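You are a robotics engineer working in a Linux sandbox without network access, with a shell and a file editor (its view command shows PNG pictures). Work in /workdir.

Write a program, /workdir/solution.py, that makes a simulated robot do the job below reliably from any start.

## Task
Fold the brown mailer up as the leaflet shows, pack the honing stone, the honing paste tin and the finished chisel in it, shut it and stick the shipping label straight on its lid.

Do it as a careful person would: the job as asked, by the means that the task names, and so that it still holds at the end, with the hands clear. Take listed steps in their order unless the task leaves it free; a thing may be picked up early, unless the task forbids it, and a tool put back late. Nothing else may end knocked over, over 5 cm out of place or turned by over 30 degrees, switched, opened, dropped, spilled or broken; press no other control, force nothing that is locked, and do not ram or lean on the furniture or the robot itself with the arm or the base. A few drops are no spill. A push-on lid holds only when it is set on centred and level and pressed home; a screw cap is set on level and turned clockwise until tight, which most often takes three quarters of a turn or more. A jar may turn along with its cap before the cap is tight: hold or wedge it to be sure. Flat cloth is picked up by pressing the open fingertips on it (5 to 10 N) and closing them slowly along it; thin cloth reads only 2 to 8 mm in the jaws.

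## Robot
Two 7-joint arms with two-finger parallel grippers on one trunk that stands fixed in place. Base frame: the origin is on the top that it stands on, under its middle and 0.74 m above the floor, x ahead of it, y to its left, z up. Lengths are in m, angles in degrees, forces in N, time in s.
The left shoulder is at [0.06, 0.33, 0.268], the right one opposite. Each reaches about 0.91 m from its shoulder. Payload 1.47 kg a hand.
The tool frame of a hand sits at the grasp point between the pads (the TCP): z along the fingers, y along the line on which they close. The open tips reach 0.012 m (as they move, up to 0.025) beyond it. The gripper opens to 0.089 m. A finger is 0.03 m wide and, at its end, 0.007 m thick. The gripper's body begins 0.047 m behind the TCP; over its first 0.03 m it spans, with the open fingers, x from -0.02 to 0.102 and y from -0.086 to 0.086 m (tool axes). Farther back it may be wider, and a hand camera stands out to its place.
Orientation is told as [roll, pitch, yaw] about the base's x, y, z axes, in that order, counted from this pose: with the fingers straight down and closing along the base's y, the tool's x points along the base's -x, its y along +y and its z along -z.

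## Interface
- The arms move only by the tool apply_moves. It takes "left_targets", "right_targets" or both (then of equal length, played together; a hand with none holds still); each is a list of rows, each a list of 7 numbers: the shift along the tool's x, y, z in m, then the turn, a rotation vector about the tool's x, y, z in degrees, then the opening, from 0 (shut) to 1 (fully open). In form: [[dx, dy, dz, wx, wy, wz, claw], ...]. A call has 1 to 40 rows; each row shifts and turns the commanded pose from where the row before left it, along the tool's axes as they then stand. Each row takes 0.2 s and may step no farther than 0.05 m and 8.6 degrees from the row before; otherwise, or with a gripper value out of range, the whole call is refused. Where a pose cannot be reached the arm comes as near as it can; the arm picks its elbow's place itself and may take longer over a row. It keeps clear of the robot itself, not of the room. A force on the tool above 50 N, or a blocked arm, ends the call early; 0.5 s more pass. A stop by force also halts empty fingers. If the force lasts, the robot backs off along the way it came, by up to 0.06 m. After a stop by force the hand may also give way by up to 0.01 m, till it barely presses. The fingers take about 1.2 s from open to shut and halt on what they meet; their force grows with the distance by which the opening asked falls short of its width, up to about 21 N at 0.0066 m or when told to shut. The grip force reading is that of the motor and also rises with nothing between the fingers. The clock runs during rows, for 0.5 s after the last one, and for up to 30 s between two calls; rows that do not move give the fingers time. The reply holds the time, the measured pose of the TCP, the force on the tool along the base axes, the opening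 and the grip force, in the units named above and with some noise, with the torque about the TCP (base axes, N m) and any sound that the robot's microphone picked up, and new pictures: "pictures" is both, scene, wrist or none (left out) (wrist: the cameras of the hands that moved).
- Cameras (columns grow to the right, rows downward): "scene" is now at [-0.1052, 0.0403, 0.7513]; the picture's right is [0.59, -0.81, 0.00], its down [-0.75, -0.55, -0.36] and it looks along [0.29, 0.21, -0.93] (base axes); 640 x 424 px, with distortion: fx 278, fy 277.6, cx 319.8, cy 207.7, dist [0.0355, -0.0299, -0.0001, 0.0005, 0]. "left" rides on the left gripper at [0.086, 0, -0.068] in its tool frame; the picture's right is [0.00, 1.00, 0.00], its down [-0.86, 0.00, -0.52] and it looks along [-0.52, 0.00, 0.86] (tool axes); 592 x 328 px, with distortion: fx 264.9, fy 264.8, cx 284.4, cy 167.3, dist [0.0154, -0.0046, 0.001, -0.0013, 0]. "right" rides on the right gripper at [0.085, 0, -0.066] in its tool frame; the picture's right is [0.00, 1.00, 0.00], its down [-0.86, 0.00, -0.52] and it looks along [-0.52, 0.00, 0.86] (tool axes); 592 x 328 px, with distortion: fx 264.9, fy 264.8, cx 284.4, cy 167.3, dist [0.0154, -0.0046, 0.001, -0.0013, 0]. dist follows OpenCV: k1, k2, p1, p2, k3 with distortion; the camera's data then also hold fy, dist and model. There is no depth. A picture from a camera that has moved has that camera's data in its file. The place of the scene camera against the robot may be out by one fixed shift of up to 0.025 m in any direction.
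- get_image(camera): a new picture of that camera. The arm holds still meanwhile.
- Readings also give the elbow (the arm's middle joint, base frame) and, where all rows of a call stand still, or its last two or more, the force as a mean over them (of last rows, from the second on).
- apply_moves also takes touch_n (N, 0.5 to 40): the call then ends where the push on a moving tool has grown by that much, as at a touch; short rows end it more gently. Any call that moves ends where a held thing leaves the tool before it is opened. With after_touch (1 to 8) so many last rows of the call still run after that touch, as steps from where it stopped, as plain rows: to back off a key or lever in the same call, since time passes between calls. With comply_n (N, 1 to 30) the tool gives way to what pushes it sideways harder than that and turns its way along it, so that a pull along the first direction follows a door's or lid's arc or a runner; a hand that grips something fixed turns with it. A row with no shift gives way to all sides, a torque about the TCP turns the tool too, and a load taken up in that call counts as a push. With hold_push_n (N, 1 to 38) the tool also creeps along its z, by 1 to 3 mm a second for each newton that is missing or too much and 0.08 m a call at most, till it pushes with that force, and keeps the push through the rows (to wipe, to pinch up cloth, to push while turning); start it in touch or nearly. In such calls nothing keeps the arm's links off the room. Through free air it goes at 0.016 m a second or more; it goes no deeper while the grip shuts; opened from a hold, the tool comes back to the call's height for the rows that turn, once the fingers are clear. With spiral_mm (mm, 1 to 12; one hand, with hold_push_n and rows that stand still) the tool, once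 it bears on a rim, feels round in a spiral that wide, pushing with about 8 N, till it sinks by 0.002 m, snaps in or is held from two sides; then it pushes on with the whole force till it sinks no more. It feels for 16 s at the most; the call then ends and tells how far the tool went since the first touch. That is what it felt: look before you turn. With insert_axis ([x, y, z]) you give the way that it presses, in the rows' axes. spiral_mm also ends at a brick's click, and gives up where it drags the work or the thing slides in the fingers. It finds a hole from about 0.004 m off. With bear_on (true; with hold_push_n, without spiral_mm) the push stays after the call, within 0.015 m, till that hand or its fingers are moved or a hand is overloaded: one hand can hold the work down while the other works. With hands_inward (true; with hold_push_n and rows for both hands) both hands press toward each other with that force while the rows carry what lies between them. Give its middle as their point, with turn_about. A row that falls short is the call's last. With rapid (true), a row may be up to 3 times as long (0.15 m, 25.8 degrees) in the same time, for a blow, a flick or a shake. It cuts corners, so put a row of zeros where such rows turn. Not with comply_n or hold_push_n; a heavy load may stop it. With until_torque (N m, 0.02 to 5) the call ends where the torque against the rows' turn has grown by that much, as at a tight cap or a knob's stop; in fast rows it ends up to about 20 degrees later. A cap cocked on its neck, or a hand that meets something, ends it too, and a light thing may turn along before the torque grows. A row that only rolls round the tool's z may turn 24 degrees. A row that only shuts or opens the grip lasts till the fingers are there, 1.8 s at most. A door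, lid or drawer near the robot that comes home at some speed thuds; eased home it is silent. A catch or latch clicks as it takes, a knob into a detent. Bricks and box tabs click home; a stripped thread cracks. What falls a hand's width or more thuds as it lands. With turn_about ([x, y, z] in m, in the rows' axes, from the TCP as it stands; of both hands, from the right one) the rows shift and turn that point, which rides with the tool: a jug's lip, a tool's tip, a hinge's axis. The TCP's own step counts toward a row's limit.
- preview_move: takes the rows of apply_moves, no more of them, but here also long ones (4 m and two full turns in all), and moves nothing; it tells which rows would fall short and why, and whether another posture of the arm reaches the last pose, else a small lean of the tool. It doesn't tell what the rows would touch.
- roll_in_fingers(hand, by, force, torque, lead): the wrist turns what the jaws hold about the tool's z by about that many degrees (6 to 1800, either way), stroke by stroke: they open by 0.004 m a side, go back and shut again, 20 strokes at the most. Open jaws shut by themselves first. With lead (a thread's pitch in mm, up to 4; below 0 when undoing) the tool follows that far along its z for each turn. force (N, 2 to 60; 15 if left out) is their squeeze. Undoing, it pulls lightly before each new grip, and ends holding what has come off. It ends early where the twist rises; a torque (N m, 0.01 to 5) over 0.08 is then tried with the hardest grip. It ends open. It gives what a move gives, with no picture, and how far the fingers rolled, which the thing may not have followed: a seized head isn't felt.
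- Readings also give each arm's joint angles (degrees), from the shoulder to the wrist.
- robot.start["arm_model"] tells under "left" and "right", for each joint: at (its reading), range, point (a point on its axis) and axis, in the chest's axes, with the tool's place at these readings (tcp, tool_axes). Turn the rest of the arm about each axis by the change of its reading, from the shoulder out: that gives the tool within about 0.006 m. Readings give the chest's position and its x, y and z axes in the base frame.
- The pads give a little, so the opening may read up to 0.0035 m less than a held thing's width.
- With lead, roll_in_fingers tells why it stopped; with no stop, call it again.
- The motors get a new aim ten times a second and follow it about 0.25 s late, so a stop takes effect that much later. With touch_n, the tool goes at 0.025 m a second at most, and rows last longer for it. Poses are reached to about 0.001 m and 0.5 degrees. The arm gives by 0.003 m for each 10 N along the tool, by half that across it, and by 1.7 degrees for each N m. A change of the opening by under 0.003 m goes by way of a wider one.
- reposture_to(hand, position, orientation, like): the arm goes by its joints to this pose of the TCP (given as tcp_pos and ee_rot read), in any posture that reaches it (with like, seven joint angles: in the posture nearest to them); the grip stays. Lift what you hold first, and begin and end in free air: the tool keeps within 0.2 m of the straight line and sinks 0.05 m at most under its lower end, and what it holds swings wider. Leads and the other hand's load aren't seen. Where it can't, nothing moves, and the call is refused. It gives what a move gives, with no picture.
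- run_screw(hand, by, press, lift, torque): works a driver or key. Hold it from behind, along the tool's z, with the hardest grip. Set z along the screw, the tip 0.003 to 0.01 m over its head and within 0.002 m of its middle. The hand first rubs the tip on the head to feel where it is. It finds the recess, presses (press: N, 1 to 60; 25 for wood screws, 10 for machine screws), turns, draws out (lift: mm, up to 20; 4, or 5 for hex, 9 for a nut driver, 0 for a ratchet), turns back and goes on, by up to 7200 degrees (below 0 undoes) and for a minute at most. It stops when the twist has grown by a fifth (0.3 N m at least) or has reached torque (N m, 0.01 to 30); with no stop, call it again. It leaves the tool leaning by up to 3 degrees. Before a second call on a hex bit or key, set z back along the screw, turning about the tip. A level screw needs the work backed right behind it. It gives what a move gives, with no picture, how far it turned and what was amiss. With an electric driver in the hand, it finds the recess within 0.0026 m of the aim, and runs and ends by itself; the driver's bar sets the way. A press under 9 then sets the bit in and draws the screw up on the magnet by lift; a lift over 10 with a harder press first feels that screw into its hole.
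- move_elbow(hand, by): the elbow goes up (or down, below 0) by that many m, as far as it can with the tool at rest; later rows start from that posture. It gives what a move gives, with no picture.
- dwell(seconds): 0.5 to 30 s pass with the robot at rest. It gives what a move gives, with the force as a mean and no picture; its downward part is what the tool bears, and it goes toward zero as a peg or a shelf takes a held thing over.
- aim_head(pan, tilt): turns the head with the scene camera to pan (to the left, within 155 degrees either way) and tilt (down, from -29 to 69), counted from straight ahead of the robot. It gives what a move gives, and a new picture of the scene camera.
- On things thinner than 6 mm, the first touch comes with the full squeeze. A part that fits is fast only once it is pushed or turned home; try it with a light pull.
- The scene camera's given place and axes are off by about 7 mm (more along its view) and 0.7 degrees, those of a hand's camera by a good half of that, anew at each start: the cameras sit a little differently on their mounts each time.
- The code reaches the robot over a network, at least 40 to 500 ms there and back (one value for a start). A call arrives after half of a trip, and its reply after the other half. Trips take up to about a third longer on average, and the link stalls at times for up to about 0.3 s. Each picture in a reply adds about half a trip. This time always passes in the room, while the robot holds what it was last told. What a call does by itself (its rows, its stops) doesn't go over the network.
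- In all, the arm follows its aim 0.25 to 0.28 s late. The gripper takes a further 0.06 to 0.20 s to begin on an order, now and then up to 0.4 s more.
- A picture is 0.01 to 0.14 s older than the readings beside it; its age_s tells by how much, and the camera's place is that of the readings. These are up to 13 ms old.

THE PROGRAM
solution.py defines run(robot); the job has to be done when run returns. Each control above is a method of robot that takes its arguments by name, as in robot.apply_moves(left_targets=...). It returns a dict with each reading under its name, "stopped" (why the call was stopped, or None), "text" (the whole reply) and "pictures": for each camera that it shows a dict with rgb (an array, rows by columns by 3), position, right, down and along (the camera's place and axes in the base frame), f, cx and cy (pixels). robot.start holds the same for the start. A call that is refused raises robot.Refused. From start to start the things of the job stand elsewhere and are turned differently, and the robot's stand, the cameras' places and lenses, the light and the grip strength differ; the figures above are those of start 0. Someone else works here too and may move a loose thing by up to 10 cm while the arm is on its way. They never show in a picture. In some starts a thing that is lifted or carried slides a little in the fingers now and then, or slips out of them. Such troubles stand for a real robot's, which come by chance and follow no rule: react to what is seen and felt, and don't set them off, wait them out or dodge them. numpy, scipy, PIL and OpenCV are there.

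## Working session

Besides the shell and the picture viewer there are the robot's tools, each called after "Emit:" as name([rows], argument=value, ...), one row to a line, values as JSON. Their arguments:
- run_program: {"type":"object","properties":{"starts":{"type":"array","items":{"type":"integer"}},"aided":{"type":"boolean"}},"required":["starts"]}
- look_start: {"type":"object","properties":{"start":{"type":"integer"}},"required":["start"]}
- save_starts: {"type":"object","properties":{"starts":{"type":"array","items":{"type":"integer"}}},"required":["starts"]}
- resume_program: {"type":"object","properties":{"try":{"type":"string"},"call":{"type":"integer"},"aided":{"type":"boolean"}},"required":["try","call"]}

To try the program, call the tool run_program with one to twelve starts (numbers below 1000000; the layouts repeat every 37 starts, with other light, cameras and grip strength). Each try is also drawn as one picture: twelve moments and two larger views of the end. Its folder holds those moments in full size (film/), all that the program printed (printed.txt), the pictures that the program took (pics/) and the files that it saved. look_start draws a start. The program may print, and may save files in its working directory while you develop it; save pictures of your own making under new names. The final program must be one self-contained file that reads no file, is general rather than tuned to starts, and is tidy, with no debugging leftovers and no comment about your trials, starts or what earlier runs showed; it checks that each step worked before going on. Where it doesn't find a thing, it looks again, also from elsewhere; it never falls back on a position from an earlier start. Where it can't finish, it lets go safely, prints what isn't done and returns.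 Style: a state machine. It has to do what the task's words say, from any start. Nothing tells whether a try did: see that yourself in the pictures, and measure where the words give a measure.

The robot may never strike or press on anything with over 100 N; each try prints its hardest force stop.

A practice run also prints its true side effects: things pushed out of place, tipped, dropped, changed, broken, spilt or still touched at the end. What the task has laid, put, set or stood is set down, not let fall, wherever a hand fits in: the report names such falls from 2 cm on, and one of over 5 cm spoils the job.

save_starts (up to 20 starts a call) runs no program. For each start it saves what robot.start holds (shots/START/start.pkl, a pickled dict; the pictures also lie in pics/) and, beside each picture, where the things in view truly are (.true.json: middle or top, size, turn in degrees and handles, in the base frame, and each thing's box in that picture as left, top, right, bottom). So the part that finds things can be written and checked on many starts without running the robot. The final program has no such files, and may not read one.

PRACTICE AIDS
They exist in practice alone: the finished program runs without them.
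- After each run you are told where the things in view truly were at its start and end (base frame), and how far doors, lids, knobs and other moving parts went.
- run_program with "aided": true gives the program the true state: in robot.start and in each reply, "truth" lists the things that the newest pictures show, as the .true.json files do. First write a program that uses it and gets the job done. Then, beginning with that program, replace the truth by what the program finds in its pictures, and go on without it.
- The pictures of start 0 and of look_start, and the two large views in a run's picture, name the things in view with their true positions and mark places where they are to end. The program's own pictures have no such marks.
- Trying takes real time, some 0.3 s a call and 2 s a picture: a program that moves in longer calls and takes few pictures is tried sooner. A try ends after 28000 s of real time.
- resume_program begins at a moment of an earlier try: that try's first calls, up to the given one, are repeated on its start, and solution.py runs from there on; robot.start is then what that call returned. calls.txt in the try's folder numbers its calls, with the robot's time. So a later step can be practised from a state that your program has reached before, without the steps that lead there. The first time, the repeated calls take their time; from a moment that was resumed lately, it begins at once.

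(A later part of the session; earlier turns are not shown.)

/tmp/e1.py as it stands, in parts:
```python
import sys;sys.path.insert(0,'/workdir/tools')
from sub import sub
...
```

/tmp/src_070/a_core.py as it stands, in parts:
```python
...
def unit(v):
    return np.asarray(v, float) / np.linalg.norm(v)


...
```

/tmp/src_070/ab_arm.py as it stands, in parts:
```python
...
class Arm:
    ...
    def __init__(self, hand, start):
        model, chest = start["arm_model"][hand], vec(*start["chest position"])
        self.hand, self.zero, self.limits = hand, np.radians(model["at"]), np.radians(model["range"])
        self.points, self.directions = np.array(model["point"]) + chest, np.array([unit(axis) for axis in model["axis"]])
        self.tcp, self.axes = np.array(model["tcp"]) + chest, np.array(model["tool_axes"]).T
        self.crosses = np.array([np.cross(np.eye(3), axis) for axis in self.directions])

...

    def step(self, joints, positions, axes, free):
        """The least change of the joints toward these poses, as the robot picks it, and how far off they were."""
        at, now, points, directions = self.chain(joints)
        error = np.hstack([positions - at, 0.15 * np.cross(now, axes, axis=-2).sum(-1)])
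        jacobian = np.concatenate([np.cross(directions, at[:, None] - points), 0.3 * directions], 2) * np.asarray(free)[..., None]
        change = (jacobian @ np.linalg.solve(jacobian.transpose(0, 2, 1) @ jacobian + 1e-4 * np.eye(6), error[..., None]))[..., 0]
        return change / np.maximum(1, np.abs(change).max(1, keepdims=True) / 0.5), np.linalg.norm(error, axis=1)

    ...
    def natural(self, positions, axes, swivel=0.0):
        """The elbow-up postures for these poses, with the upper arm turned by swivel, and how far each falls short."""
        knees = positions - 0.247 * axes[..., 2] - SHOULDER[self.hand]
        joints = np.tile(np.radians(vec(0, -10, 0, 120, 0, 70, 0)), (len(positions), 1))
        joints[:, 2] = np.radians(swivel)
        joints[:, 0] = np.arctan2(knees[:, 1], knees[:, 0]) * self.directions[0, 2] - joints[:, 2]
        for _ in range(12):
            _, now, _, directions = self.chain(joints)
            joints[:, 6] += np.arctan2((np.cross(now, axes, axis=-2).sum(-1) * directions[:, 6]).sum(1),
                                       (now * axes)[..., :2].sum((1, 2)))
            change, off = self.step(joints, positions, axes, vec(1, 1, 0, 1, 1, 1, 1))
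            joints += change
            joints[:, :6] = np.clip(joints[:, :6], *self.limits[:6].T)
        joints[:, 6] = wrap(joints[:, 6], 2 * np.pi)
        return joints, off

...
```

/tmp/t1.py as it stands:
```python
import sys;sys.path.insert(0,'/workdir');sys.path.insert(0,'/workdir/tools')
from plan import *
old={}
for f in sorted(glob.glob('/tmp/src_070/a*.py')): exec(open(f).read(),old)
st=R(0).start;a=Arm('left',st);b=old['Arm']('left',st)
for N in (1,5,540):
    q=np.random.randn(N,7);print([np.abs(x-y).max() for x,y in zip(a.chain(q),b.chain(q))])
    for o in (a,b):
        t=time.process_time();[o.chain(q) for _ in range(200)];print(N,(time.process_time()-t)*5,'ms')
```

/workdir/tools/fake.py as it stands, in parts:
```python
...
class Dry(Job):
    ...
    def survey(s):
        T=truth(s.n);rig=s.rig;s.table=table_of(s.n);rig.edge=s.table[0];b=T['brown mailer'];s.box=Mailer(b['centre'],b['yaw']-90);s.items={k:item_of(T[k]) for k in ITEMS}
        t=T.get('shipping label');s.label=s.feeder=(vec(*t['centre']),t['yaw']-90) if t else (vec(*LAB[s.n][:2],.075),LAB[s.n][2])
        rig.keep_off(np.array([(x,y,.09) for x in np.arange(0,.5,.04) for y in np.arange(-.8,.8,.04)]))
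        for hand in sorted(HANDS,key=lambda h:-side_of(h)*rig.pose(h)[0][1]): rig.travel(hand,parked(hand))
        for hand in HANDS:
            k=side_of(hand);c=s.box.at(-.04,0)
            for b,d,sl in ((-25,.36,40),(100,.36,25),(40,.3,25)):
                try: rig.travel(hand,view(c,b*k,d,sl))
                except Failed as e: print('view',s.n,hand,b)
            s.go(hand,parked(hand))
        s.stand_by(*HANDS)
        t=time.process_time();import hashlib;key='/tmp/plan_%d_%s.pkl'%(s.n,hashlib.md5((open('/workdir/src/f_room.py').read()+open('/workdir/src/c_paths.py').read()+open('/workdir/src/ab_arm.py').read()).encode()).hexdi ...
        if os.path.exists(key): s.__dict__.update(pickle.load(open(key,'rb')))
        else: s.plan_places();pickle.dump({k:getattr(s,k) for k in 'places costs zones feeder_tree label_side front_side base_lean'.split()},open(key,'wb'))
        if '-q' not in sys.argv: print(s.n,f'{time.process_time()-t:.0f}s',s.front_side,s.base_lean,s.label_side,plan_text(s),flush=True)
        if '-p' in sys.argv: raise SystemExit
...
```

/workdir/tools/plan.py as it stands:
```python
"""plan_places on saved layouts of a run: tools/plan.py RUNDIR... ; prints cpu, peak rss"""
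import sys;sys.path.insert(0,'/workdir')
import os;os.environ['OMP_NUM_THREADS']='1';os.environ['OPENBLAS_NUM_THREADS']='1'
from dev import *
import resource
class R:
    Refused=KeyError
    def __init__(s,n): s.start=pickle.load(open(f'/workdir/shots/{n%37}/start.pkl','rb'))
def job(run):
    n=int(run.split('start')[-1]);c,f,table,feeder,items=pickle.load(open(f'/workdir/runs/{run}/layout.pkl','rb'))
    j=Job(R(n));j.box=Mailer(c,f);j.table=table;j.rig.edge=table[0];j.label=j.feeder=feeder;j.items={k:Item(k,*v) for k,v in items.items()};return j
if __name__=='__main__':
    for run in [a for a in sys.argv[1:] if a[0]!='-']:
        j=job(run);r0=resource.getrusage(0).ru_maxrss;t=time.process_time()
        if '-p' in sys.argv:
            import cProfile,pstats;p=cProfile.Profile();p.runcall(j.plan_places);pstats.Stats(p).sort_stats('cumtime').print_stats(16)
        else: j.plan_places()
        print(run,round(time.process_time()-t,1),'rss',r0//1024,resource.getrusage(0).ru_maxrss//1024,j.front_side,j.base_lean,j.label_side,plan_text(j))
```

```bash
cd /workdir; cat > tools/sub.py <<'EOF'
def sub(f,a,b,n=1):
    f='/workdir/'+f if '.' in f else f'/workdir/src/{f}.py'
    s=open(f).read(); assert a in s,(f,a); open(f,'w').write(s.replace(a,b) if n==0 else s.replace(a,b,n))
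EOF
python /tmp/e1.py && python /tmp/t1.py
```

```text
[np.float64(1.1102230246251565e-16), np.float64(2.220446049250313e-16), np.float64(1.1102230246251565e-16), np.float64(2.220446049250313e-16)]
1 0.239601465 ms
1 0.17258892500000012 ms
[np.float64(6.661338147750939e-16), np.float64(5.551115123125783e-16), np.float64(4.440892098500626e-16), np.float64(4.440892098500626e-16)]
5 0.3687975499999996 ms
5 0.19212033500000003 ms
[np.float64(8.881784197001252e-16), np.float64(8.049116928532385e-16), np.float64(8.881784197001252e-16), np.float64(6.661338147750939e-16)]
540 2.2778568750000003 ms
540 4.7924546249999995 ms
```

```bash
cd /workdir; cat > /tmp/e2.py <<'EOF'
import sys;sys.path.insert(0,'/workdir/tools')
from sub import sub
s=open('/workdir/src/ab_arm.py').read()
a=s.index('        self.points, self.directions = np.array(model');b=s.index('    def step(self')
s=s[:a]+'''        self.tool = np.c_[np.vstack([model["tool_axes"], model["tcp"] + chest]), (0, 0, 0, 1)]
        self.first_axis, self.links = unit(model["axis"][0]), []
        for point, axis in zip(model["point"] + chest, map(unit, model["axis"])):
            twist = np.vstack([np.c_[np.cross(np.eye(3), axis), np.cross(point, axis)], np.zeros(4)]).T
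            self.links.append(np.vstack([twist, twist @ twist, (*point, 1), (*axis, 0)]))

    def chain(self, joints):
        """The tool's place and axes, and a point and the direction of each joint's axis."""
        changes = np.ascontiguousarray((joints - self.zero).T)
        frames, lines = np.eye(3, 4)[..., None] + np.zeros(len(joints)), []
        for link, sine, versine in zip(self.links, np.sin(changes), 1 - np.cos(changes)):
            terms = link @ frames
            frames = frames + sine * terms[:, :4] + versine * terms[:, 4:8]
            lines.append(terms[:, 8:])
        tool = (self.tool @ frames).transpose(2, 0, 1)
        return tool[..., 3], tool[..., :3], *np.transpose(lines, (2, 3, 0, 1))

'''+s[b:]
s=s.replace('self.directions[0, 2]','self.first_axis[2]')
open('/workdir/src/ab_arm.py','w').write(s)
EOF
python /tmp/e2.py && python /tmp/t1.py; grep -n "arm.points\|arm.directions\|\.tcp\b\|self.points\b" src/*.py | head
```

```text
[np.float64(3.3306690738754696e-16), np.float64(3.3306690738754696e-16), np.float64(2.220446049250313e-16), np.float64(3.191891195797325e-16)]
1 0.08056054999999951 ms
1 0.10893898999999929 ms
[np.float64(3.885780586188048e-16), np.float64(3.3306690738754696e-16), np.float64(3.3306690738754696e-16), np.float64(3.3306690738754696e-16)]
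5 0.10334701499999932 ms
5 0.12741082500000056 ms
[np.float64(8.881784197001252e-16), np.float64(6.661338147750939e-16), np.float64(6.661338147750939e-16), np.float64(6.661338147750939e-16)]
540 1.4339507399999996 ms
540 4.279237514999999 ms
```

```bash
cd /workdir; grep -v "^#" runs/070_start17/log.txt | cut -c1-260 | head -60
```

```text
STEP ('survey',) after call 0
SPOT 7 honing stone True   [ 0.253 -0.264  0.   ] 29 ('err', array([-1.,  2., -9.]), 0, 0)
SPOT 7 honing paste tin True   [ 0.241 -0.409  0.   ] -6 ('err', array([ 1.,  0., -9.]), -38, 0)
SPOT 7 finished chisel True   [ 0.207 -0.19   0.   ] 184 ('err', array([  0.,   3., -10.]), 0, 0)
SPOT 7 feeder True   [0.254 0.489 0.075] 336 ('err', array([1., 0., 0.]), 0, 0)
TABLE [ 0.364 -0.48   0.7  ] ( 0.1, 0.3, 0.0) 
PLAN 61.9 1 0 1 li(0.33,0.12,20,s1,0.12) fr(0.33,0.12,0,s1,0.04) ba(0.36,0.04,10,s1,0.25) e(0.33,0.08,-10,s1,0.16) e(0.33,0.12,10,s-1,0.06) si(0.33,0.08,0,s1,0.04) w(0.28,0.04,-30,s1,0.24) w(0.28,-0.04,30,s-1,0.27) tu(0.28,-0.04,30,s-1,0.04) fi(0.28,-0.04,30,s
STEP ('shift_aside', 'finished chisel') after call 30
SPOT 8 finished chisel True   [ 0.21  -0.192  0.   ] 184 ('err', array([  3.,   1., -10.]), 0, 0)
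SLIP 9 finished chisel [-3.1  0.  -0.1] 1.8 True ('true', array([ 1.4,  0.6, -0. ]), 0, 90.0)
SPOT 10 finished chisel True   [ 0.335 -0.38   0.   ] 90 ('err', array([  1.,  -3., -10.]), 0, 0)
STEP ('raise_front_wall',) after call 45
LOOK 11 2.1s ( 0.1, 0.5, 0.0)  {}
LOOK 12 3.2s (-0.2, 0.8, 0.1)  {'front': 14}
LOOK 13 3.7s ( 1.3, 0.1,-0.0)  {'front': 67}
STEP ('start_back_wall',) after call 81
LOOK 14 2.4s ( 0.7, 0.5,-0.1)  {}
LOOK 15 4.1s ( 0.8, 0.4,-0.1)  {'front': 65, 'back': 24, 'lid': 7}
LOOK 16 1.4s ( 0.5,-0.1,-0.1)  {}
LOOK 17 4.2s ( 0.3, 0.2, 0.0)  {'front': 47, 'back': 23, 'lid': 8}
STEP ('crease_front_wall',) after call 105
LOOK 18 1.5s ( 0.3, 0.3, 0.0)  {}
LOOK 19 2.0s ( 0.1, 0.1, 0.0)  {}
LOOK 20 2.7s ( 0.5, 0.2, 0.1)  {'front': 90, '+fe': -34, '-fe': -33}
STEP ('raise_back_wall',) after call 132
LOOK 21 1.8s ( 0.4, 0.6, 0.1)  {}
LOOK 22 2.1s ( 0.9,-0.3,-0.0)  {}
LOOK 23 1.7s ( 0.8, 0.5, 0.1)  {}
LOOK 24 2.1s ( 0.5, 0.4, 0.1)  {}
LOOK 25 1.7s ( 0.3, 0.4, 0.1)  {}
WHERE ['raise_back_wall:107', 'hold_blank:88', 'look:89', 'look:72'] 
trouble: the mailer has moved under the holding hand
LOOK 26 2.2s ( 0.3, 0.6, 0.1)  {}
STEP ('raise_back_wall',) after call 169
LOOK 27 1.7s ( 0.3, 0.7, 0.1)  {}
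LOOK 28 2.1s ( 0.6, 0.4, 0.2)  {}
LOOK 29 2.5s ( 0.6, 0.3, 0.1)  {}
LOOK 30 2.0s ( 0.6, 0.5, 0.1)  {}
LOOK 31 2.4s ( 0.3, 0.8, 0.1)  {}
WHERE ['raise_back_wall:107', 'hold_blank:88', 'look:89', 'look:72'] 
trouble: the mailer has moved under the holding hand
LOOK 32 1.8s ( 0.6, 0.5, 0.0)  {}
STEP ('raise_back_wall',) after call 204
LOOK 33 2.4s ( 0.6, 0.5, 0.0)  {}
LOOK 34 2.5s ( 0.4, 1.1, 0.1)  {}
LOOK 35 1.8s ( 0.0, 1.3,-0.1)  {}
LOOK 36 2.0s ( 0.6, 1.0, 0.0)  {}
LOOK 37 1.9s ( 0.3, 0.7, 0.2)  {}
LOOK 38 10.6s ( 3.7, 0.8, 0.1) -fe:10/-34 {'back': -1, 'lid': 6}
STEP ('start_back_wall',) after call 249
WHERE ['start_back_wall:64', 'grasp:64'] 
trouble: the front wall was not caught
LOOK 39 7.5s ( 5.4, 1.1, 0.2) -fe:9/-34 -o:4/0 -t:5/-0 -i:25/-0 {}
STEP ('start_back_wall',) after call 259
WHERE ['start_back_wall:64', 'grasp:61'] 
trouble: a finger landed on the front wall
LOOK 40 4.4s ( 1.4, 1.0, 0.1) +fe:-37/-31 -fe:-28/-34 -i:24/-0 {}
STEP ('start_back_wall',) after call 268
LOOK 41 2.2s ( 2.9, 1.4, 0.3) front:65/56 back:0/11 +fe:-37/-31 {'front': 65}
LOOK 42 3.1s ( 2.1, 0.3,-0.1) front:39/56 back:1/11 -fe:1/-34 -t:-5/-0 {}
```

```bash
cd /workdir; for s in 20 34 6; do echo == $s; grep -n "WHERE\|trouble\|PLAN" runs/070_start$s/log.txt | cut -c1-330 | head -12; grep -n "50 N\|exceed" runs/070_start$s/log.txt | cut -c1-330| head -3; done
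```

```text
== 20
27:PLAN 55.3 1 0 1 li(0.38,0.12,-30,s1,0.16) fr(0.38,0.12,-20,s-1,0.05) ba(0.38,0.12,-20,s-1,0.08) e(0.38,0.12,-20,s1,0.04) e(0.38,0.12,-10,s-1,0.04) si(0.38,0.12,0,s1,0.03) w(0.38,0.12,-10,s1,0.17) w(0.36,0.16,0,s-1,0.17) tu(0.36,0.16,0,s1,0.00) fi(0.36,0.16,0,s1,0.12)
274:WHERE ['fold_side:166', 'reach:54', 'go:44', 'travel:160', 'move:122', 'together:118'] 
275:trouble: a move ended early: stopped in row 3 (left hand): the force on the tool passed its limit at 50 N (the readings are from after the stop); the commanded pose is now the measured one
273:#230 459s travel:160<go:44  l[343.8 400.4  67.9] F=[1.1, -0.7, 2.2] w=0.0 {'-back ear': 81.8, '-front ear': 86.6, '-lid wing': 1.3, 'back': 85.4}[([0.368, 0.129, 0.002], 99.0, 0)] stops so far: 1, the hardest at 50 N | stopped in row 3 (left hand): the force on the tool passed its limit at 50 N (the readings are from after t
275:trouble: a move ended early: stopped in row 3 (left hand): the force on the tool passed its limit at 50 N (the readings are from after the stop); the commanded pose is now the measured one
276:#231 461s set_grip:128<let_go:20  l[343.3 400.   68.7] F=[2.0, -2.0, 2.2] w=0.0 r[361.   15.9  49.8] F=[-0.9, -0.3, -0.3] w=28.8 {'-back ear': 81.8, '-front ear': 86.6, '-lid wing': 1.3, 'back': 63.7}[([0.368, 0.129, 0.002], 99.0, 0)] stops so far: 1, the hardest at 50 N
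== 34
31:PLAN 53.5 1 0 1 li(0.36,0.16,10,s1,0.19) fr(0.36,0.16,0,s-1,0.03) ba(0.36,0.16,0,s-1,0.00) e(0.36,0.16,0,s1,0.00) e(0.36,0.16,0,s-1,0.00) si(0.36,0.16,0,s1,0.03) w(0.36,0.16,0,s1,0.09) w(0.36,0.16,0,s-1,0.00) tu(0.36,0.16,0,s1,0.00) fi(0.36,0.16,0,s1,0.12)
40:WHERE ['raise_front_wall:39', 'hold_down:69', 'press:279', 'push:271', 'move:122', 'together:118'] 
41:trouble: a move ended early: stopped in row 3 (right hand): the force on the tool passed its limit at 50 N (the readings are from after the stop); the commanded pose is now the measured one
253:WHERE ['fold_side:159', 'take_back_ear:139', 'look:89', 'look:64'] 
254:trouble: the mailer is not seen as it should be
263:WHERE ['look:89', 'look:64'] 
264:trouble: the mailer is not seen as it should be
299:WHERE ['fold_side:152', 'bring:92', 'grasp:61'] 
300:trouble: a finger landed on the front wall
39:#31 92s push:271<press:279  r[207.4 205.3  27.4] F=[0.5, 0.0, 1.5] w=0.2 {}[([0.227, 0.206, 0.002], 120.0, 0)] stops so far: 1, the hardest at 50 N | stopped in row 3 (right hand): the force on the tool passed its limit at 50 N (the readings are from after the stop); the commanded pose is now the measured one
41:trouble: a move ended early: stopped in row 3 (right hand): the force on the tool passed its limit at 50 N (the readings are from after the stop); the commanded pose is now the measured one
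42:#32 93s withdraw:135<let_go:22  r[206.8 203.6  76.4] F=[-0.3, 0.7, 0.6] w=0.2 {}[([0.227, 0.207, 0.002], 120.0, 0)] stops so far: 1, the hardest at 50 N
== 6
32:PLAN 64.4 -1 8 1 li(0.36,-0.16,-10,s-1,0.17) fr(0.33,-0.16,0,s1,0.04) ba(0.33,-0.16,0,s1,0.05) e(0.33,-0.20,0,s1,0.04) e(0.33,-0.16,10,s-1,0.07) si(0.33,-0.12,0,s-1,0.05) w(0.33,-0.16,-10,s1,0.23) w(0.31,-0.24,20,s-1,0.22) tu(0.31,-0.16,0,s-1,0.20) fi(0.31,-0.16,0,s-1,0.14)
592:WHERE ['pack:184', 'shift_aside:173', 'go:49', 'travel:158', 'swing:170'] 
593:trouble: the right arm refused a move: it found no way there; nothing moved
616:WHERE ['pack:184', 'shift_aside:173', 'go:49', 'travel:158', 'swing:170'] 
617:trouble: the right arm refused a move: it found no way there; nothing moved
640:WHERE ['pack:184', 'shift_aside:173', 'go:49', 'travel:158', 'swing:170'] 
641:trouble: the right arm refused a move: it found no way there; nothing moved
664:WHERE ['pack:184', 'shift_aside:173', 'go:49', 'travel:158', 'swing:170'] 
665:trouble: the right arm refused a move: it found no way there; nothing moved
```

```bash
cd /workdir; grep "SPOT 7\|TABLE" runs/070_start20/log.txt | cut -c1-200; sed -n 262,300p runs/070_start20/log.txt | cut -c1-250
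```

```text
SPOT 7 honing stone True   [ 0.17 -0.37  0.  ] 172 ('err', array([-2.,  2., -9.]), 0, 0)
SPOT 7 honing paste tin True   [ 0.327 -0.413  0.   ] 0 ('err', array([-0.,  2., -9.]), 62, 0)
SPOT 7 finished chisel True   [ 0.039 -0.179  0.   ] 62 ('err', array([  1.,  -1., -10.]), 0, 0)
SPOT 7 feeder True   [0.268 0.493 0.075] 40 ('err', array([0., 2., 0.]), 0, 0)
TABLE [ 0.412 -0.48   0.7  ] ( 0.3, 1.2,-0.1) 
SPOT 70 honing paste tin True  packed [0.323 0.193 0.   ] 0 ('err', array([-13.,  -1., -12.]), 62, 0)
SPOT 72 honing stone True  packed [0.32  0.118 0.   ] 0 ('err', array([ -1.,  -1., -12.]), -90, 0)
SPOT 73 finished chisel True   [ 0.313 -0.303  0.   ] 0 ('err', array([ -2.,   2., -10.]), 0, 0)
SPOT 75 finished chisel True  packed [0.373 0.158 0.   ] 0 ('err', array([ -0.,  -3., -13.]), -89, 0)
#221 0s snap:15<snap:84 get_image {'-back ear': 88.3, '-front ear': 86.7, '-lid wing': 1.3, 'back': 85.6, 'lid': 10.8, 'front': 90.7}[([0.38, 0.123, 0.002], 92.0, 0)] taken
LOOK 34 2.8s ( 0.3, 0.7,-0.0)  {'back': 84}
#222 443s swing:167<travel:158 reposture_to l[370.3 167.6 236.6] F=[0.6, 0.6, -0.1] w=35.9 r[360.9  15.9  49.9] F=[0.3, -0.8, 2.4] w=2.8 {'-back ear': 88.1, '-front ear': 86.7, '-lid wing': 1.3, 'back': 85.5, 'lid': 10.8, 'front': 90.7}[([0.38, 0.123
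#223 446s travel:160<go:44  l[369.5 168.7 237.6] F=[-0.3, 0.3, 0.1] w=0.0 r[360.9  15.8  49.9] F=[-1.3, 0.6, 2.2] w=2.8 {'-back ear': 88.1, '-front ear': 86.7, '-lid wing': 1.3, 'back': 85.5, 'lid': 10.8, 'front': 90.7}[([0.38, 0.123, 0.002], 92.0, 0
#224 450s bend_lid_back:145<fold_side:161  l[370.  168.  235.5] F=[0.0, 0.4, 0.5] w=0.0 r[361.3  16.1  49.9] F=[-0.1, 0.3, 2.9] w=2.8 {'-back ear': 81.6, '-front ear': 86.6, '-lid wing': 1.3, 'back': 85.4, 'tuck flap': -1.5, 'front': 90.5, 'lid': -14
#225 451s withdraw:135<let_go:22  l[368.  169.3 274.8] F=[0.4, -0.2, -0.2] w=0.0 {'-back ear': 81.7, '-front ear': 86.6, '-lid wing': 1.3, 'back': 85.4, 'front': 90.5, 'lid': -14.3, 'tuck flap': -1.5}[([0.368, 0.129, 0.002], 99.0, 0)] 
#226 0s snap:15<snap:84 get_image {'-back ear': 81.7, '-front ear': 86.6, '-lid wing': 1.3, 'back': 85.4, 'front': 90.5, 'lid': -14.3, 'tuck flap': -1.5}[([0.368, 0.129, 0.002], 99.0, 0)] taken
#227 0s snap:15<snap:84 get_image {'-back ear': 81.7, '-front ear': 86.6, '-lid wing': 1.3, 'back': 85.4, 'front': 90.5, 'lid': -14.3, 'tuck flap': -1.5}[([0.368, 0.129, 0.002], 99.0, 0)] taken
#228 0s snap:15<snap:84 get_image {'-back ear': 81.7, '-front ear': 86.6, '-lid wing': 1.3, 'back': 85.4, 'front': 90.5, 'lid': -14.3, 'tuck flap': -1.5}[([0.368, 0.129, 0.002], 99.0, 0)] taken
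LOOK 35 3.2s ( 0.3, 0.8, 0.1) tuck:3/-2 -be:90/82 {'lid': -13, 'back': 85}
#229 458s swing:167<travel:158 reposture_to l[340.7 396.2 116.3] F=[-0.4, 0.1, -0.5] w=0.0 r[361.1  16.1  49.8] F=[-0.3, -0.1, 3.2] w=2.8 {'-back ear': 81.7, '-front ear': 86.6, '-lid wing': 1.3, 'back': 85.4, 'front': 90.5, 'lid': -14.3}[([0.368, 0.
#230 459s travel:160<go:44  l[343.8 400.4  67.9] F=[1.1, -0.7, 2.2] w=0.0 {'-back ear': 81.8, '-front ear': 86.6, '-lid wing': 1.3, 'back': 85.4}[([0.368, 0.129, 0.002], 99.0, 0)] stops so far: 1, the hardest at 50 N | stopped in row 3 (left hand): t
WHERE ['fold_side:166', 'reach:54', 'go:44', 'travel:160', 'move:122', 'together:118'] 
trouble: a move ended early: stopped in row 3 (left hand): the force on the tool passed its limit at 50 N (the readings are from after the stop); the commanded pose is now the measured one
#231 461s set_grip:128<let_go:20  l[343.3 400.   68.7] F=[2.0, -2.0, 2.2] w=0.0 r[361.   15.9  49.8] F=[-0.9, -0.3, -0.3] w=28.8 {'-back ear': 81.8, '-front ear': 86.6, '-lid wing': 1.3, 'back': 63.7}[([0.368, 0.129, 0.002], 99.0, 0)] stops so far: 1
#232 462s withdraw:135<let_go:22  r[378.4  16.5 117.3] F=[-0.2, 0.1, 0.8] w=28.8 {'-back ear': 81.8, '-front ear': 86.6, '-lid wing': 1.3}[([0.368, 0.129, 0.002], 99.0, 0)] stops so far: 1, the hardest at 50 N
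#233 464s travel:153<stand_by:36  l[345.1 400.7 114.7] F=[-0.7, -0.3, -0.1] w=0.0 {'-back ear': 81.8, '-front ear': 86.6, '-lid wing': 1.3, 'front': 90.5}[([0.368, 0.129, 0.002], 99.0, 0)] stops so far: 1, the hardest at 50 N
#234 467s swing:167<travel:158 reposture_to l[473.6 290.5 307.8] F=[0.0, -0.5, -0.2] w=0.0 {'-back ear': 81.8, '-front ear': 86.6, '-lid wing': 1.3, 'front': 90.5, 'back': 63.7, 'lid': -13.8, 'tuck flap': -1.5}[([0.368, 0.129, 0.002], 99.0, 0)] stops
#235 469s swing:167<travel:158 reposture_to r[473.  -29.7 307.6] F=[0.3, 0.4, 0.5] w=28.8 {'-front ear': 86.6, '+front ear': 89.2, '-lid wing': 1.3, '-back ear': 81.8, 'front': 90.5, '+back ear': 86.6}[([0.368, 0.129, 0.002], 99.0, 0)] stops so far: 
#236 0s snap:15<snap:84 get_image {'-front ear': 86.6, '+front ear': 89.2, '-lid wing': 1.3, '-back ear': 81.8, 'front': 90.5, '+back ear': 86.6}[([0.368, 0.129, 0.002], 99.0, 0)] taken
#237 0s snap:15<snap:84 get_image {'-front ear': 86.6, '+front ear': 89.2, '-lid wing': 1.3, '-back ear': 81.8, 'front': 90.5, '+back ear': 86.6}[([0.368, 0.129, 0.002], 99.0, 0)] taken
#238 0s snap:15<snap:84 get_image {'-front ear': 86.6, '+front ear': 89.2, '-lid wing': 1.3, '-back ear': 81.8, 'front': 90.5, '+back ear': 86.6}[([0.368, 0.129, 0.002], 99.0, 0)] taken
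LOOK 36 4.9s ( 0.9, 0.7, 0.1) -be:87/82 {}
STEP ('fold_side', 1) after call 238
#239 0s snap:15<snap:84 get_image {'-front ear': 86.6, '+front ear': 89.2, '-lid wing': 1.3, '-back ear': 81.8, 'front': 90.5, '+back ear': 86.6}[([0.368, 0.129, 0.002], 99.0, 0)] taken
#240 0s snap:15<snap:84 get_image {'-front ear': 86.6, '+front ear': 89.2, '-lid wing': 1.3, '-back ear': 81.8, 'front': 90.5, '+back ear': 86.6}[([0.368, 0.129, 0.002], 99.0, 0)] taken
#241 0s snap:15<snap:84 get_image {'-front ear': 86.6, '+front ear': 89.2, '-lid wing': 1.3, '-back ear': 81.8, 'front': 90.5, '+back ear': 86.6}[([0.368, 0.129, 0.002], 99.0, 0)] taken
LOOK 37 2.1s ( 0.8, 0.8, 0.1) -be:87/82 {}
#242 480s swing:167<travel:158 reposture_to l[418.7 192.7 130.7] F=[0.1, 0.1, 0.0] w=0.0 {'front': 90.5, '+front ear': 89.2, '+back ear': 86.6, 'back': 63.7, '-front ear': 86.6, 'lid': -13.8}[([0.368, 0.129, 0.002], 99.0, 0)] stops so far: 1, the har
#243 482s travel:160<go:44  l[418.3 193.6  85. ] F=[-0.2, 0.8, -0.1] w=36.0 {'front': 90.5, '+front ear': 89.2, '+back ear': 86.6, 'back': 63.7, '-front ear': 86.6, 'lid': -13.8}[([0.368, 0.129, 0.002], 99.0, 0)] stops so far: 1, the hardest at 50 N
#244 484s grasp:60<bring:92  l[421.4 177.8  48.5] F=[-0.1, -0.8, 0.3] w=36.0 {'front': 90.5, '+front ear': 89.2, '+back ear': 86.6, 'back': 63.7, '-front ear': 86.6, '-back ear': 81.8}[([0.368, 0.129, 0.002], 99.0, 0)] stops so far: 1, the hardest at
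#245 486s set_grip:128<grasp:62  l[421.3 177.9  48.5] F=[0.4, -0.7, -0.1] w=2.8 {'front': 91.9, '+front ear': 89.2, '+back ear': 86.6, 'back': 63.0, '-front ear': 86.6, '-back ear': 81.8}[([0.368, 0.129, 0.002], 99.0, 0)] stops so far: 1, the hardest
#246 0s snap:15<snap:84 get_image {'front': 91.9, '+front ear': 89.2, '+back ear': 86.6, 'back': 62.9, '-front ear': 86.6, '-back ear': 81.8}[([0.368, 0.129, 0.002], 99.0, 0)] taken
#247 0s snap:15<snap:84 get_image {'front': 91.9, '+front ear': 89.2, '+back ear': 86.6, 'back': 62.8, '-front ear': 86.6, '-back ear': 81.8}[([0.368, 0.129, 0.002], 99.0, 0)] taken
#248 0s snap:15<snap:84 get_image {'front': 91.9, '+front ear': 89.2, '+back ear': 86.6, 'back': 62.8, '-front ear': 86.6, '-back ear': 81.8}[([0.368, 0.129, 0.002], 99.0, 0)] taken
LOOK 38 1.8s ( 1.0, 0.2,-0.1) -be:89/82 {}
#249 491s carry:74<bring:95  l[442.1 160.7  48.5] F=[-0.8, -0.1, -0.7] w=2.8 {'front': 91.8, '+front ear': 89.2, '+back ear': 86.6, 'back': 60.1, '-front ear': 86.6, '-back ear': 81.8}[([0.382, 0.12, 0.002], 90.0, 0)] stops so far: 1, the hardest at 
#250 0s snap:15<snap:84 get_image {'front': 91.8, '+front ear': 89.2, '+back ear': 86.6, 'back': 60.1, '-front ear': 86.6, '-back ear': 81.8}[([0.382, 0.12, 0.002], 90.0, 0)] taken
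#251 0s snap:15<snap:84 get_image {'front': 91.8, '+front ear': 89.2, '+back ear': 86.6, 'back': 60.1, '-front ear': 86.6, '-back ear': 81.8}[([0.382, 0.12, 0.002], 90.0, 0)] taken
```

```bash
cd /workdir; sed -n 33,50p runs/070_start34/log.txt | cut -c1-200; echo; sed -n 243,268p runs/070_start34/log.txt | cut -c1-260
```

```text
#25 79s swing:167<travel:158 reposture_to l[405.3 363.2 307.5] F=[-0.7, 0.0, -0.7] w=88.6 {}[([0.226, 0.204, 0.002], 120.0, 0)] 
#26 82s swing:167<travel:158 reposture_to r[ 512.2 -175.2  188.5] F=[-0.4, -0.1, -0.3] w=88.9 {}[([0.226, 0.204, 0.002], 120.0, 0)] 
#27 85s swing:167<travel:158 reposture_to r[206.5 175.6  55.5] F=[0.1, 0.4, -0.1] w=88.9 {}[([0.226, 0.204, 0.002], 120.0, 0)] 
#28 88s travel:160<go:44  r[207.1 201.5  42.3] F=[1.0, 0.1, 0.1] w=0.2 {}[([0.226, 0.204, 0.002], 120.0, 0)] 
#29 89s press:276<hold_down:69  r[206.8 202.7  27.4] F=[0.3, -0.2, 0.0] w=0.2 {}[([0.226, 0.205, 0.002], 120.0, 0)] stopped in row 5 (right hand): touch
#30 91s push:271<press:279  r[207.4 204.9  27.1] F=[-1.7, -4.1, 13.1] w=0.2 {}[([0.227, 0.206, 0.002], 120.0, 0)] 
#31 92s push:271<press:279  r[207.4 205.3  27.4] F=[0.5, 0.0, 1.5] w=0.2 {}[([0.227, 0.206, 0.002], 120.0, 0)] stops so far: 1, the hardest at 50 N | stopped in row 3 (right hand): the force on the to
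WHERE ['raise_front_wall:39', 'hold_down:69', 'press:279', 'push:271', 'move:122', 'together:118'] 
trouble: a move ended early: stopped in row 3 (right hand): the force on the tool passed its limit at 50 N (the readings are from after the stop); the commanded pose is now the measured one
#32 93s withdraw:135<let_go:22  r[206.8 203.6  76.4] F=[-0.3, 0.7, 0.6] w=0.2 {}[([0.227, 0.207, 0.002], 120.0, 0)] stops so far: 1, the hardest at 50 N
#33 94s travel:153<stand_by:36  r[206.9 178.6  88.4] F=[-0.2, -0.6, 0.4] w=0.2 {}[([0.227, 0.207, 0.002], 120.0, 0)] stops so far: 1, the hardest at 50 N
#34 97s swing:167<travel:158 reposture_to r[404.8  44.4 308. ] F=[-1.2, -0.1, 0.5] w=0.2 {}[([0.227, 0.207, 0.002], 120.0, 0)] stops so far: 1, the hardest at 50 N
#35 0s snap:15<snap:84 get_image {}[([0.227, 0.207, 0.002], 120.0, 0)] taken
#36 0s snap:15<snap:84 get_image {}[([0.227, 0.207, 0.002], 120.0, 0)] taken
#37 0s snap:15<snap:84 get_image {}[([0.227, 0.207, 0.002], 120.0, 0)] taken
LOOK 8 1.9s (-0.1, 0.6, 0.0)  {}
STEP ('raise_front_wall',) after call 37
#38 103s swing:167<travel:158 reposture_to r[206.9 178.2  56. ] F=[-0.2, 1.3, 0.7] w=0.2 {}[([0.227, 0.207, 0.002], 120.0, 0)] stops so far: 1, the hardest at 50 N

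LOOK 29 2.4s (-1.0, 1.1, 0.2) +w:7/0 -w:6/1 {}
#205 390s swing:167<travel:158 reposture_to r[280.7   9.3 118.7] F=[0.7, -0.6, 0.2] w=0.0 {'-lid wing': 1.3, '-back ear': 93.2, '-front ear': 89.1, 'lid': 10.4, 'back': 50.8, 'front': 88.1}[([0.35, 0.158, 0.002], 94.0, 0)] stops so far: 1, the hardest at 50 N
#206 391s travel:160<go:44  r[280.7  49.9  98.6] F=[0.4, -0.6, -0.7] w=28.6 {'-lid wing': 1.3, '-back ear': 93.1, 'lid': 10.4, 'back': 50.8, '-front ear': 89.1, 'front': 88.1}[([0.355, 0.162, 0.003], 93.0, 1)] stops so far: 1, the hardest at 50 N
#207 394s grasp:60<take_back_ear:137  r[294.7  49.1  60.5] F=[-0.5, 0.0, 0.3] w=28.6 {'-back ear': 86.0, '-lid wing': 1.2, '-front ear': 89.0, 'back': 50.7, 'lid': 10.5, 'front': 88.1}[([0.367, 0.18, 0.042], 100.0, 40)] stops so far: 1, the hardest at 50 N
#208 395s set_grip:128<grasp:62  r[294.8  49.1  61.8] F=[0.1, 0.4, 1.4] w=3.4 {'-back ear': 90.4, '-front ear': 88.8, '-lid wing': 1.2, 'back': 53.7, 'lid': 8.6, 'front': 88.1}[([0.372, 0.158, 0.052], 93.0, 54)] stops so far: 1, the hardest at 50 N
#209 397s take_back_ear:138<fold_side:159  r[331.3  56.3  57.5] F=[-5.5, -3.2, 20.4] w=2.8 {'-back ear': 89.6, '-outer': 7.1, '-front ear': 88.6, '-lid wing': 1.2, 'back': 51.9, 'lid': 8.4, 'front': 88.5}[([0.393, 0.166, 0.049], 94.0, 50)] stops so far: 1, the
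#210 0s snap:15<snap:84 get_image {'-back ear': 89.7, '-outer': 7.2, '-front ear': 88.6, '-lid wing': 1.2, 'back': 51.9, 'lid': 8.4, 'front': 88.5}[([0.393, 0.166, 0.049], 94.0, 50)] taken
#211 0s snap:15<snap:84 get_image {'-back ear': 89.7, '-outer': 7.2, '-front ear': 88.6, '-lid wing': 1.2, 'back': 51.9, 'lid': 8.4, 'front': 88.5}[([0.393, 0.166, 0.049], 94.0, 50)] taken
#212 0s snap:15<snap:84 get_image {'-back ear': 89.7, '-outer': 7.2, '-front ear': 88.6, '-lid wing': 1.2, 'back': 51.9, 'lid': 8.4, 'front': 88.5}[([0.393, 0.166, 0.049], 94.0, 50)] taken
LOOK 30 12.4s (-37.6,-4.5, 0.8) back:84/52 lid:16/8 -o:0/7 -w:6/1 {'back': 84}
WHERE ['fold_side:159', 'take_back_ear:139', 'look:89', 'look:64'] 
trouble: the mailer is not seen as it should be
#213 412s set_grip:128<let_go:20  r[331.4  56.1  58.2] F=[-0.4, 0.1, 0.5] w=29.0 {'-back ear': 89.7, '-outer': 1.0, '-front ear': 88.4, '-lid wing': 1.2, 'back': 52.1, 'lid': 8.4, 'front': 88.5}[([0.393, 0.166, 0.049], 94.0, 49)] stops so far: 1, the hardest a
#214 413s withdraw:135<let_go:22  r[350.   55.5 113.5] F=[-0.8, -0.4, -0.5] w=29.0 {'-front ear': 87.4, '-back ear': 89.7, 'front': 87.2, '-lid wing': 1.2, 'back': 52.0, 'lid': 8.3, '+front ear': 84.9}[([0.395, 0.167, 0.051], 96.0, 52)] stops so far: 1, the ha
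#215 414s travel:153<stand_by:36  r[366.   55.  170.3] F=[-0.2, -0.1, -0.6] w=29.0 {'-front ear': 87.4, 'front': 87.2, '-back ear': 89.7, '-lid wing': 1.2, 'back': 52.0, '+front ear': 84.9, 'lid': 8.3}[([0.395, 0.167, 0.051], 96.0, 52)] stops so far: 1, the ha
#216 415s swing:167<travel:158 reposture_to r[454.9  -1.  307. ] F=[0.1, -1.3, 0.1] w=29.0 {'-front ear': 87.4, '+front ear': 84.9, 'front': 87.2, '-back ear': 89.7}[([0.395, 0.167, 0.051], 96.0, 52)] stops so far: 1, the hardest at 50 N
#217 0s snap:15<snap:84 get_image {'-front ear': 87.4, '+front ear': 84.9, 'front': 87.2, '-back ear': 89.7}[([0.395, 0.167, 0.051], 96.0, 52)] taken
#218 0s snap:15<snap:84 get_image {'-front ear': 87.4, '+front ear': 84.9, 'front': 87.2, '-back ear': 89.7}[([0.395, 0.167, 0.051], 96.0, 52)] taken
#219 0s snap:15<snap:84 get_image {'-front ear': 87.4, '+front ear': 84.9, 'front': 87.2, '-back ear': 89.7}[([0.395, 0.167, 0.051], 96.0, 52)] taken
LOOK 31 16.6s (-39.3,-3.8,-2.0)  {}
WHERE ['look:89', 'look:64'] 
trouble: the mailer is not seen as it should be
#220 0s snap:15<snap:84 get_image {'-front ear': 87.4, '+front ear': 84.9, 'front': 87.2, '-back ear': 89.7}[([0.395, 0.167, 0.051], 96.0, 52)] taken
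#221 0s snap:15<snap:84 get_image {'-front ear': 87.4, '+front ear': 84.9, 'front': 87.2, '-back ear': 89.7}[([0.395, 0.167, 0.051], 96.0, 52)] taken
#222 0s snap:15<snap:84 get_image {'-front ear': 87.4, '+front ear': 84.9, 'front': 87.2, '-back ear': 89.7}[([0.395, 0.167, 0.051], 96.0, 52)] taken
#223 435s swing:167<travel:158 reposture_to l[355.1 159.6 276.8] F=[-0.5, 0.2, 0.6] w=36.1 {'front': 87.2, '-front ear': 87.4, '+front ear': 84.9, '-back ear': 89.7, '+back ear': 86.1, 'back': 52.0}[([0.395, 0.167, 0.051], 96.0, 52)] stops so far: 1, the harde
```

```bash
cd /workdir; grep -n "STEP ('raise_back_wall',) after call 132" -A46 runs/070_start17/log.txt | grep -v get_image | sed "s/{[^}]*}//" | cut -c1-190; grep -n "LOOK 37" -A12 runs/070_start17/log.txt | grep -v get_image | cut -c1-290
```

```text
157:STEP ('raise_back_wall',) after call 132
158-#133 262s withdraw:135<let_go:22  l[328.1 349.4  56.3] F=[0.2, 1.3, 0.8] w=0.0 [([0.323, 0.119, 0.002], 89.0, 0)] 
162-LOOK 21 1.8s ( 0.4, 0.6, 0.1)  
163-#137 265s travel:153<go:44  l[326.7 349.5  87.7] F=[0.2, 0.0, -0.6] w=0.0 [([0.323, 0.119, 0.002], 89.0, 0)] 
164-#138 269s swing:167<travel:158 reposture_to l[385.8 172.9 130.4] F=[-0.1, 0.3, 0.3] w=0.0 [([0.323, 0.119, 0.002], 89.0, 0)] 
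165-#139 270s travel:160<go:44  l[388.2 171.7  83.7] F=[0.0, -1.1, -0.1] w=35.9 [([0.323, 0.119, 0.002], 89.0, 0)] 
166-#140 273s grasp:60<bring:92  l[386.4 156.5  49.8] F=[0.7, -0.4, 0.1] w=35.9 [([0.323, 0.119, 0.002], 89.0, 0)] 
167-#141 274s set_grip:128<grasp:62  l[386.5 156.5  50. ] F=[0.6, -0.6, -0.8] w=2.9 [([0.325, 0.119, 0.002], 89.0, 0)] 
171-LOOK 22 2.1s ( 0.9,-0.3,-0.0)  
172-#145 279s carry:74<bring:95  l[416.7  89.7  49.2] F=[0.5, -0.5, 1.9] w=2.9 [([0.362, 0.042, 0.002], 100.0, 0)] 
176-LOOK 23 1.7s ( 0.8, 0.5, 0.1)  
177-#149 283s swing:167<travel:158 reposture_to r[ 466.6 -116.4  306.9] F=[0.6, 0.1, 0.1] w=0.1 [([0.362, 0.042, 0.002], 100.0, 1)] 
181-LOOK 24 2.1s ( 0.5, 0.4, 0.1)  
182-#153 287s set_grip:128<let_go:20  l[416.2  89.9  48.9] F=[0.2, 0.0, 0.9] w=36.0 [([0.361, 0.042, 0.01], 100.0, 8)] 
183-#154 288s withdraw:135<let_go:22  l[412.4 114.5 112.4] F=[-0.9, -0.2, 0.1] w=36.0 [([0.372, 0.053, 0.016], 101.0, 14)] 
184-#155 290s swing:167<travel:158 reposture_to l[350.6 192.9 132.7] F=[-0.8, 0.3, -0.1] w=36.0 [([0.359, 0.063, 0.024], 107.0, 21)] 
185-#156 292s swing:167<travel:158 reposture_to l[331.7 240.7  82.2] F=[0.7, 0.9, 0.0] w=36.0 [([0.359, 0.064, 0.025], 107.0, 22)] 
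186-#157 294s travel:160<go:44  l[334.2 240.2  37.1] F=[0.8, -0.4, -0.1] w=0.1 [([0.363, 0.065, 0.006], 107.0, 5)] 
187-#158 296s press:276<hold_down:69  l[333.5 241.4  24.8] F=[0.0, 0.6, 1.5] w=0.1 [([0.364, 0.065, 0.002], 107.0, 0)] stopped in row 4 (left hand): touch
188-#159 297s push:271<press:279  l[333.4 241.   24.1] F=[-1.3, 2.0, 8.9] w=0.1 [([0.364, 0.065, 0.002], 107.0, 0)] 
189-#160 298s push:271<press:279  l[333.4 241.1  23.9] F=[-4.4, 1.7, 19.7] w=0.1 [([0.364, 0.065, 0.002], 107.0, 0)] 
190-#161 299s push:271<press:283  l[333.3 241.1  23.9] F=[-1.2, -0.8, 17.1] w=0.1 [([0.364, 0.065, 0.002], 107.0, 0)] 
194-LOOK 25 1.7s ( 0.3, 0.4, 0.1)  
195-WHERE ['raise_back_wall:107', 'hold_blank:88', 'look:89', 'look:72'] 
196-trouble: the mailer has moved under the holding hand
197-#165 303s withdraw:135<let_go:22  l[325.4 272.8  55.7] F=[0.0, 0.9, 0.1] w=0.1 [([0.363, 0.065, 0.002], 107.0, 0)] 
198-#166 306s swing:167<travel:158 reposture_to l[468.5 224.7 307.4] F=[-0.3, -0.2, 0.5] w=0.1 [([0.363, 0.065, 0.002], 107.0, 0)] 
202-LOOK 26 2.2s ( 0.3, 0.6, 0.1)  
203-STEP ('raise_back_wall',) after call 169
281:LOOK 37 1.9s ( 0.3, 0.7, 0.2)  {}
282-#234 395s swing:167<travel:158 reposture_to l[333.9 235.7  23.8] F=[0.4, -1.3, 17.3] w=0.0 r[113.7 -54.  150.1] F=[0.4, 0.0, -0.1] w=36.0 {'+front ear': -30.3, 'lid': 7.2, 'front': 83.1}[([0.365, 0.038, 0.002], 100.0, 0)] 
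283-#235 398s travel:160<go:44  l[333.9 235.7  23.8] F=[-0.2, 0.0, 17.8] w=0.0 r[115.9 132.3  54.3] F=[0.2, -0.4, 0.5] w=0.0 {'+front ear': -30.3, 'lid': 4.1, 'back': 6.9, 'front': 83.1}[([0.365, 0.038, 0.002], 100.0, 0)] 
284-#236 405s raise_back_wall:111<act:110  l[333.9 235.7  23.8] F=[-0.2, -0.4, 17.3] w=0.0 r[328.3 121.2  79.9] F=[-0.1, -0.2, 0.1] w=0.0 {'+front ear': -30.3, 'front': 83.1, 'back': 14.1, 'lid': 5.5}[([0.365, 0.038, 0.002], 100.0, 0)] 
285-#237 407s raise_back_wall:112<act:110  l[333.9 235.7  23.8] F=[0.4, -1.4, 16.8] w=0.0 r[327.9 118.1  63.7] F=[0.0, -0.6, -0.5] w=0.0 {'+front ear': -30.3, 'back': 14.1, 'front': 83.1, 'lid': 5.5}[([0.365, 0.038, 0.002], 100.0, 0)] 
286-#238 411s raise_back_wall:113<act:110  l[333.9 235.7  23.8] F=[-0.6, -0.9, 17.0] w=0.0 r[191.3 141.4 152.1] F=[-0.1, -0.4, -0.3] w=0.0 {'+front ear': -30.3, 'lid': 5.5, 'back': 14.1, 'front': 83.1}[([0.365, 0.038, 0.002], 100.0, 0)] 
287-#239 412s withdraw:135<let_go:22  l[325.6 265.8  56.3] F=[0.1, -0.5, 0.1] w=0.0 {'+front ear': -30.3, 'lid': 5.7, 'back': 16.0, 'front': 83.1}[([0.362, 0.038, 0.019], 100.0, 16)] 
288-#240 413s raise_back_wall:115<act:110  r[170.  137.3 152.2] F=[-1.1, -0.2, -1.1] w=0.0 {'+front ear': -30.3, 'lid': 5.7, 'back': 16.0, 'front': 83.1}[([0.362, 0.038, 0.019], 100.0, 16)] 
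289-#241 416s swing:167<travel:158 reposture_to l[453.4 192.8 135.1] F=[0.1, 0.5, 0.5] w=0.0 {'+front ear': -31.1, 'front': 83.1, 'lid': 5.7, 'back': 16.1}[([0.362, 0.037, 0.019], 100.0, 16)] 
290-#242 418s swing:167<travel:158 reposture_to l[470.4 198.4 307.8] F=[0.6, 0.0, -0.2] w=0.0 {'lid': 5.7, 'back': 16.1, '+front ear': -31.1, 'front': 83.1}[([0.362, 0.037, 0.019], 100.0, 16)] 
291-#243 419s withdraw:135<let_go:22  r[171.3 137.8 183.1] F=[-0.1, -0.3, 0.0] w=0.0 {'lid': 5.7, 'back': 16.1, '+front ear': -31.1, 'front': 83.1}[([0.362, 0.037, 0.019], 100.0, 16)] 
292-#244 422s swing:167<travel:158 reposture_to r[204.8 182.3 297.1] F=[-0.4, -0.9, 0.1] w=0.0 {'+front ear': -31.1, 'front': 83.1, 'lid': 5.7, 'back': 16.1}[([0.362, 0.037, 0.019], 100.0, 16)] 
293-#245 424s swing:167<travel:158 reposture_to r[289.1 111.2 253.9] F=[-0.6, -0.4, -0.6] w=0.0 {'+front ear': -31.1, 'front': 83.1, 'back': 16.1, 'lid': 5.7, '-front ear': -33.6}[([0.362, 0.037, 0.019], 100.0, 16)] 
```

```bash
cd /workdir; for s in 2 6 20 34 17; do echo == $s; grep "^LOOK" runs/070_start$s/log.txt | grep -v "{}$" | sed 's/^LOOK //; s/[0-9.]*s (.*) //' | tr -d "'" | tr '\n' ';' | cut -c1-900; echo; grep -o "\], [-0-9.]*, [0-9]*)\]" runs/070_start$s/log.txt | awk '{print $3}' | sort -n | uniq -c | tr '\n' ' ' | tr -s ' '; echo; done
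```

```text
== 2
12  {front: 16};13  {front: 65};15  {front: 65, back: 22, lid: 10};16  {front: 48, back: 23, lid: 8};19  {front: 91, +fe: -35, -fe: -35};21  {back: 66, lid: 14};25  {+be: 91, back: 54};26  {+fe: 90, back: 54};29  {-be: 90, back: 48};30  {-fe: 87, back: 47};33  {back: 85};34 -be:90/82 {lid: -15, back: 86};35 -be:89/84 {+o: 91, +t: 7, +i: 7};38 -fe:86/90 {-o: 92, -t: 5, -i: 3};43 -fe:85/90 -i:95/99 {+w: 60, lid: -4};44 -fe:86/90 -i:95/99 {+w: 87, lid: -5};50 lid:2/-2 tuck:5/-1 {-w: 62, lid: 2};51  {-w: 82, lid: -5};54  {lid: -18, tuck: 50};69  {back: 85, lid: 38, tuck: 73};71 lid:87/95 tuck:57/84 {back: 87, lid: 87, tuck: 57};

 478 0)] 7 1)] 2 2)] 2 9)] 2 10)] 1 33)] 1 34)] 
== 6
9  {front: 17};10  {front: 64};12  {front: 66, back: 23, lid: 10};14  {front: 47, back: 22, lid: 8};20 +w:5/1 {front: 89, +fe: -33, -fe: -33};26  {back: 66, lid: 12};30 back:47/52 +w:21/1 {+be: 85, back: 47};31 back:48/52 +w:22/1 {+fe: 88, back: 48};35 -w:4/-1 {-be: 90, back: 45};36  {-fe: 87, back: 48};39 front:71/89 {back: 86};40  {lid: -14, back: 85};41 -fe:85/90 {-o: 88, -t: 9, -i: 8};44 +be:86/90 {+o: 90, +t: 8, +i: 9};49 -fe:86/90 {+w: 62, lid: -1};50  {+w: 82, lid: -5};56  {-w: 61, lid: 0};57  {-w: 85, lid: -4};63  {lid: -19, tuck: 48};

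 518 0)] 43 1)] 1 2)] 3 9)] 1 10)] 1 36)] 1 37)] 
== 20
12  {front: 16};13  {front: 65};15  {front: 65, back: 22, lid: 9};17  {front: 48, back: 22, lid: 9};20  {front: 90, +fe: -34, -fe: -35};22  {back: 65, lid: 15};25 +w:-6/0 {+be: 85, back: 50};26 +w:23/0 {+fe: 89, back: 57};30 -w:9/1 {-be: 90, back: 55};31 -w:9/1 {-fe: 86, back: 53};34  {back: 84};35 tuck:3/-2 -be:90/82 {lid: -13, back: 85};41  {back: 84};42 +o:85/90 +t:12/6 +i:12/6 {+o: 85, +t: 12, +i: 12};44  {-o: 90, -t: 7, -i: 7};49  {+w: 60, lid: -2};50  {+w: 85, lid: -5};56  {-w: 62, lid: 1};57  {-w: 82, lid: -4};60  {lid: -21, tuck: 51};78  {back: 86, lid: 36, tuck: 76};80 lid:88/94 tuck:81/86 {back: 87, lid: 88, tuck: 81};

 519 0)] 37 1)] 2 9)] 2 10)] 1 34)] 1 35)] 
== 34
10 +be:81/0 {front: 16};11 +be:-11/0 {front: 64};13  {front: 65, back: 24, lid: 8};15  {front: 47, back: 24, lid: 8};18  {front: 88, +fe: -33, -fe: -32};20  {back: 66, lid: 12};23 +w:18/0 {+be: 86, back: 52};24 +w:16/0 {+fe: 85, back: 53};27 -w:7/1 {-be: 92, back: 41};28 back:42/51 -w:8/1 {-fe: 89, back: 42};30 back:84/52 lid:16/8 -o:0/7 -w:6/1 {back: 84};51  {back: 86};52 -be:92/83 {lid: -16, back: 87};53 +fe:85/90 -be:92/84 {+o: 88, +t: 9, +i: 9};55  {-o: 90, -t: 6, -i: 9};59 -fe:86/90 -t:84/80 -i:95/100 {+w: 61, lid: -1};60 -t:84/80 -i:95/100 {+w: 86, lid: -5};66  {-w: 62, lid: 1};67  {-w: 70, lid: -3};69  {-w: 70, lid: -4};71  {-w: 70, lid: -3};73  {-w: 84, lid: -5};76  {lid: -20, tuck: 51};94 -w:87/93 {back: 84, lid: 39, tuck: 74};96 lid:88/96 tuck:89/83 -w:87/93 {back: 86, lid: 88, tuck: 89};

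 593 0)] 12 1)] 2 9)] 2 10)] 1 32)] 1 35)] 1 36)] 1 40)] 1 49)] 4 50)] 35 52)] 1 54)] 
== 17
12  {front: 14};13  {front: 67};15  {front: 65, back: 24, lid: 7};17  {front: 47, back: 23, lid: 8};20  {front: 90, +fe: -34, -fe: -33};38 -fe:10/-34 {back: -1, lid: 6};41 front:65/56 back:0/11 +fe:-37/-31 {front: 65};43 front:41/56 back:15/24 -fe:1/-34 {front: 41, back: 15, lid: 8};45 front:64/49 back:1/23 +fe:7/-31 +t:4/-0 +i:6/0 -fe:-0/-34 -t:-7/-0 {front: 64, back: 1, lid: 9};

 220 0)] 10 1)] 1 5)] 1 6)] 1 7)] 3 8)] 9 9)] 21 10)] 1 14)] 13 16)] 1 19)] 5 20)] 3 21)] 3 22)] 1 23)] 2 24)] 1 34)] 1 35)] 1 36)] 1 37)] 1 38)] 1 45)] 1 47)] 
```

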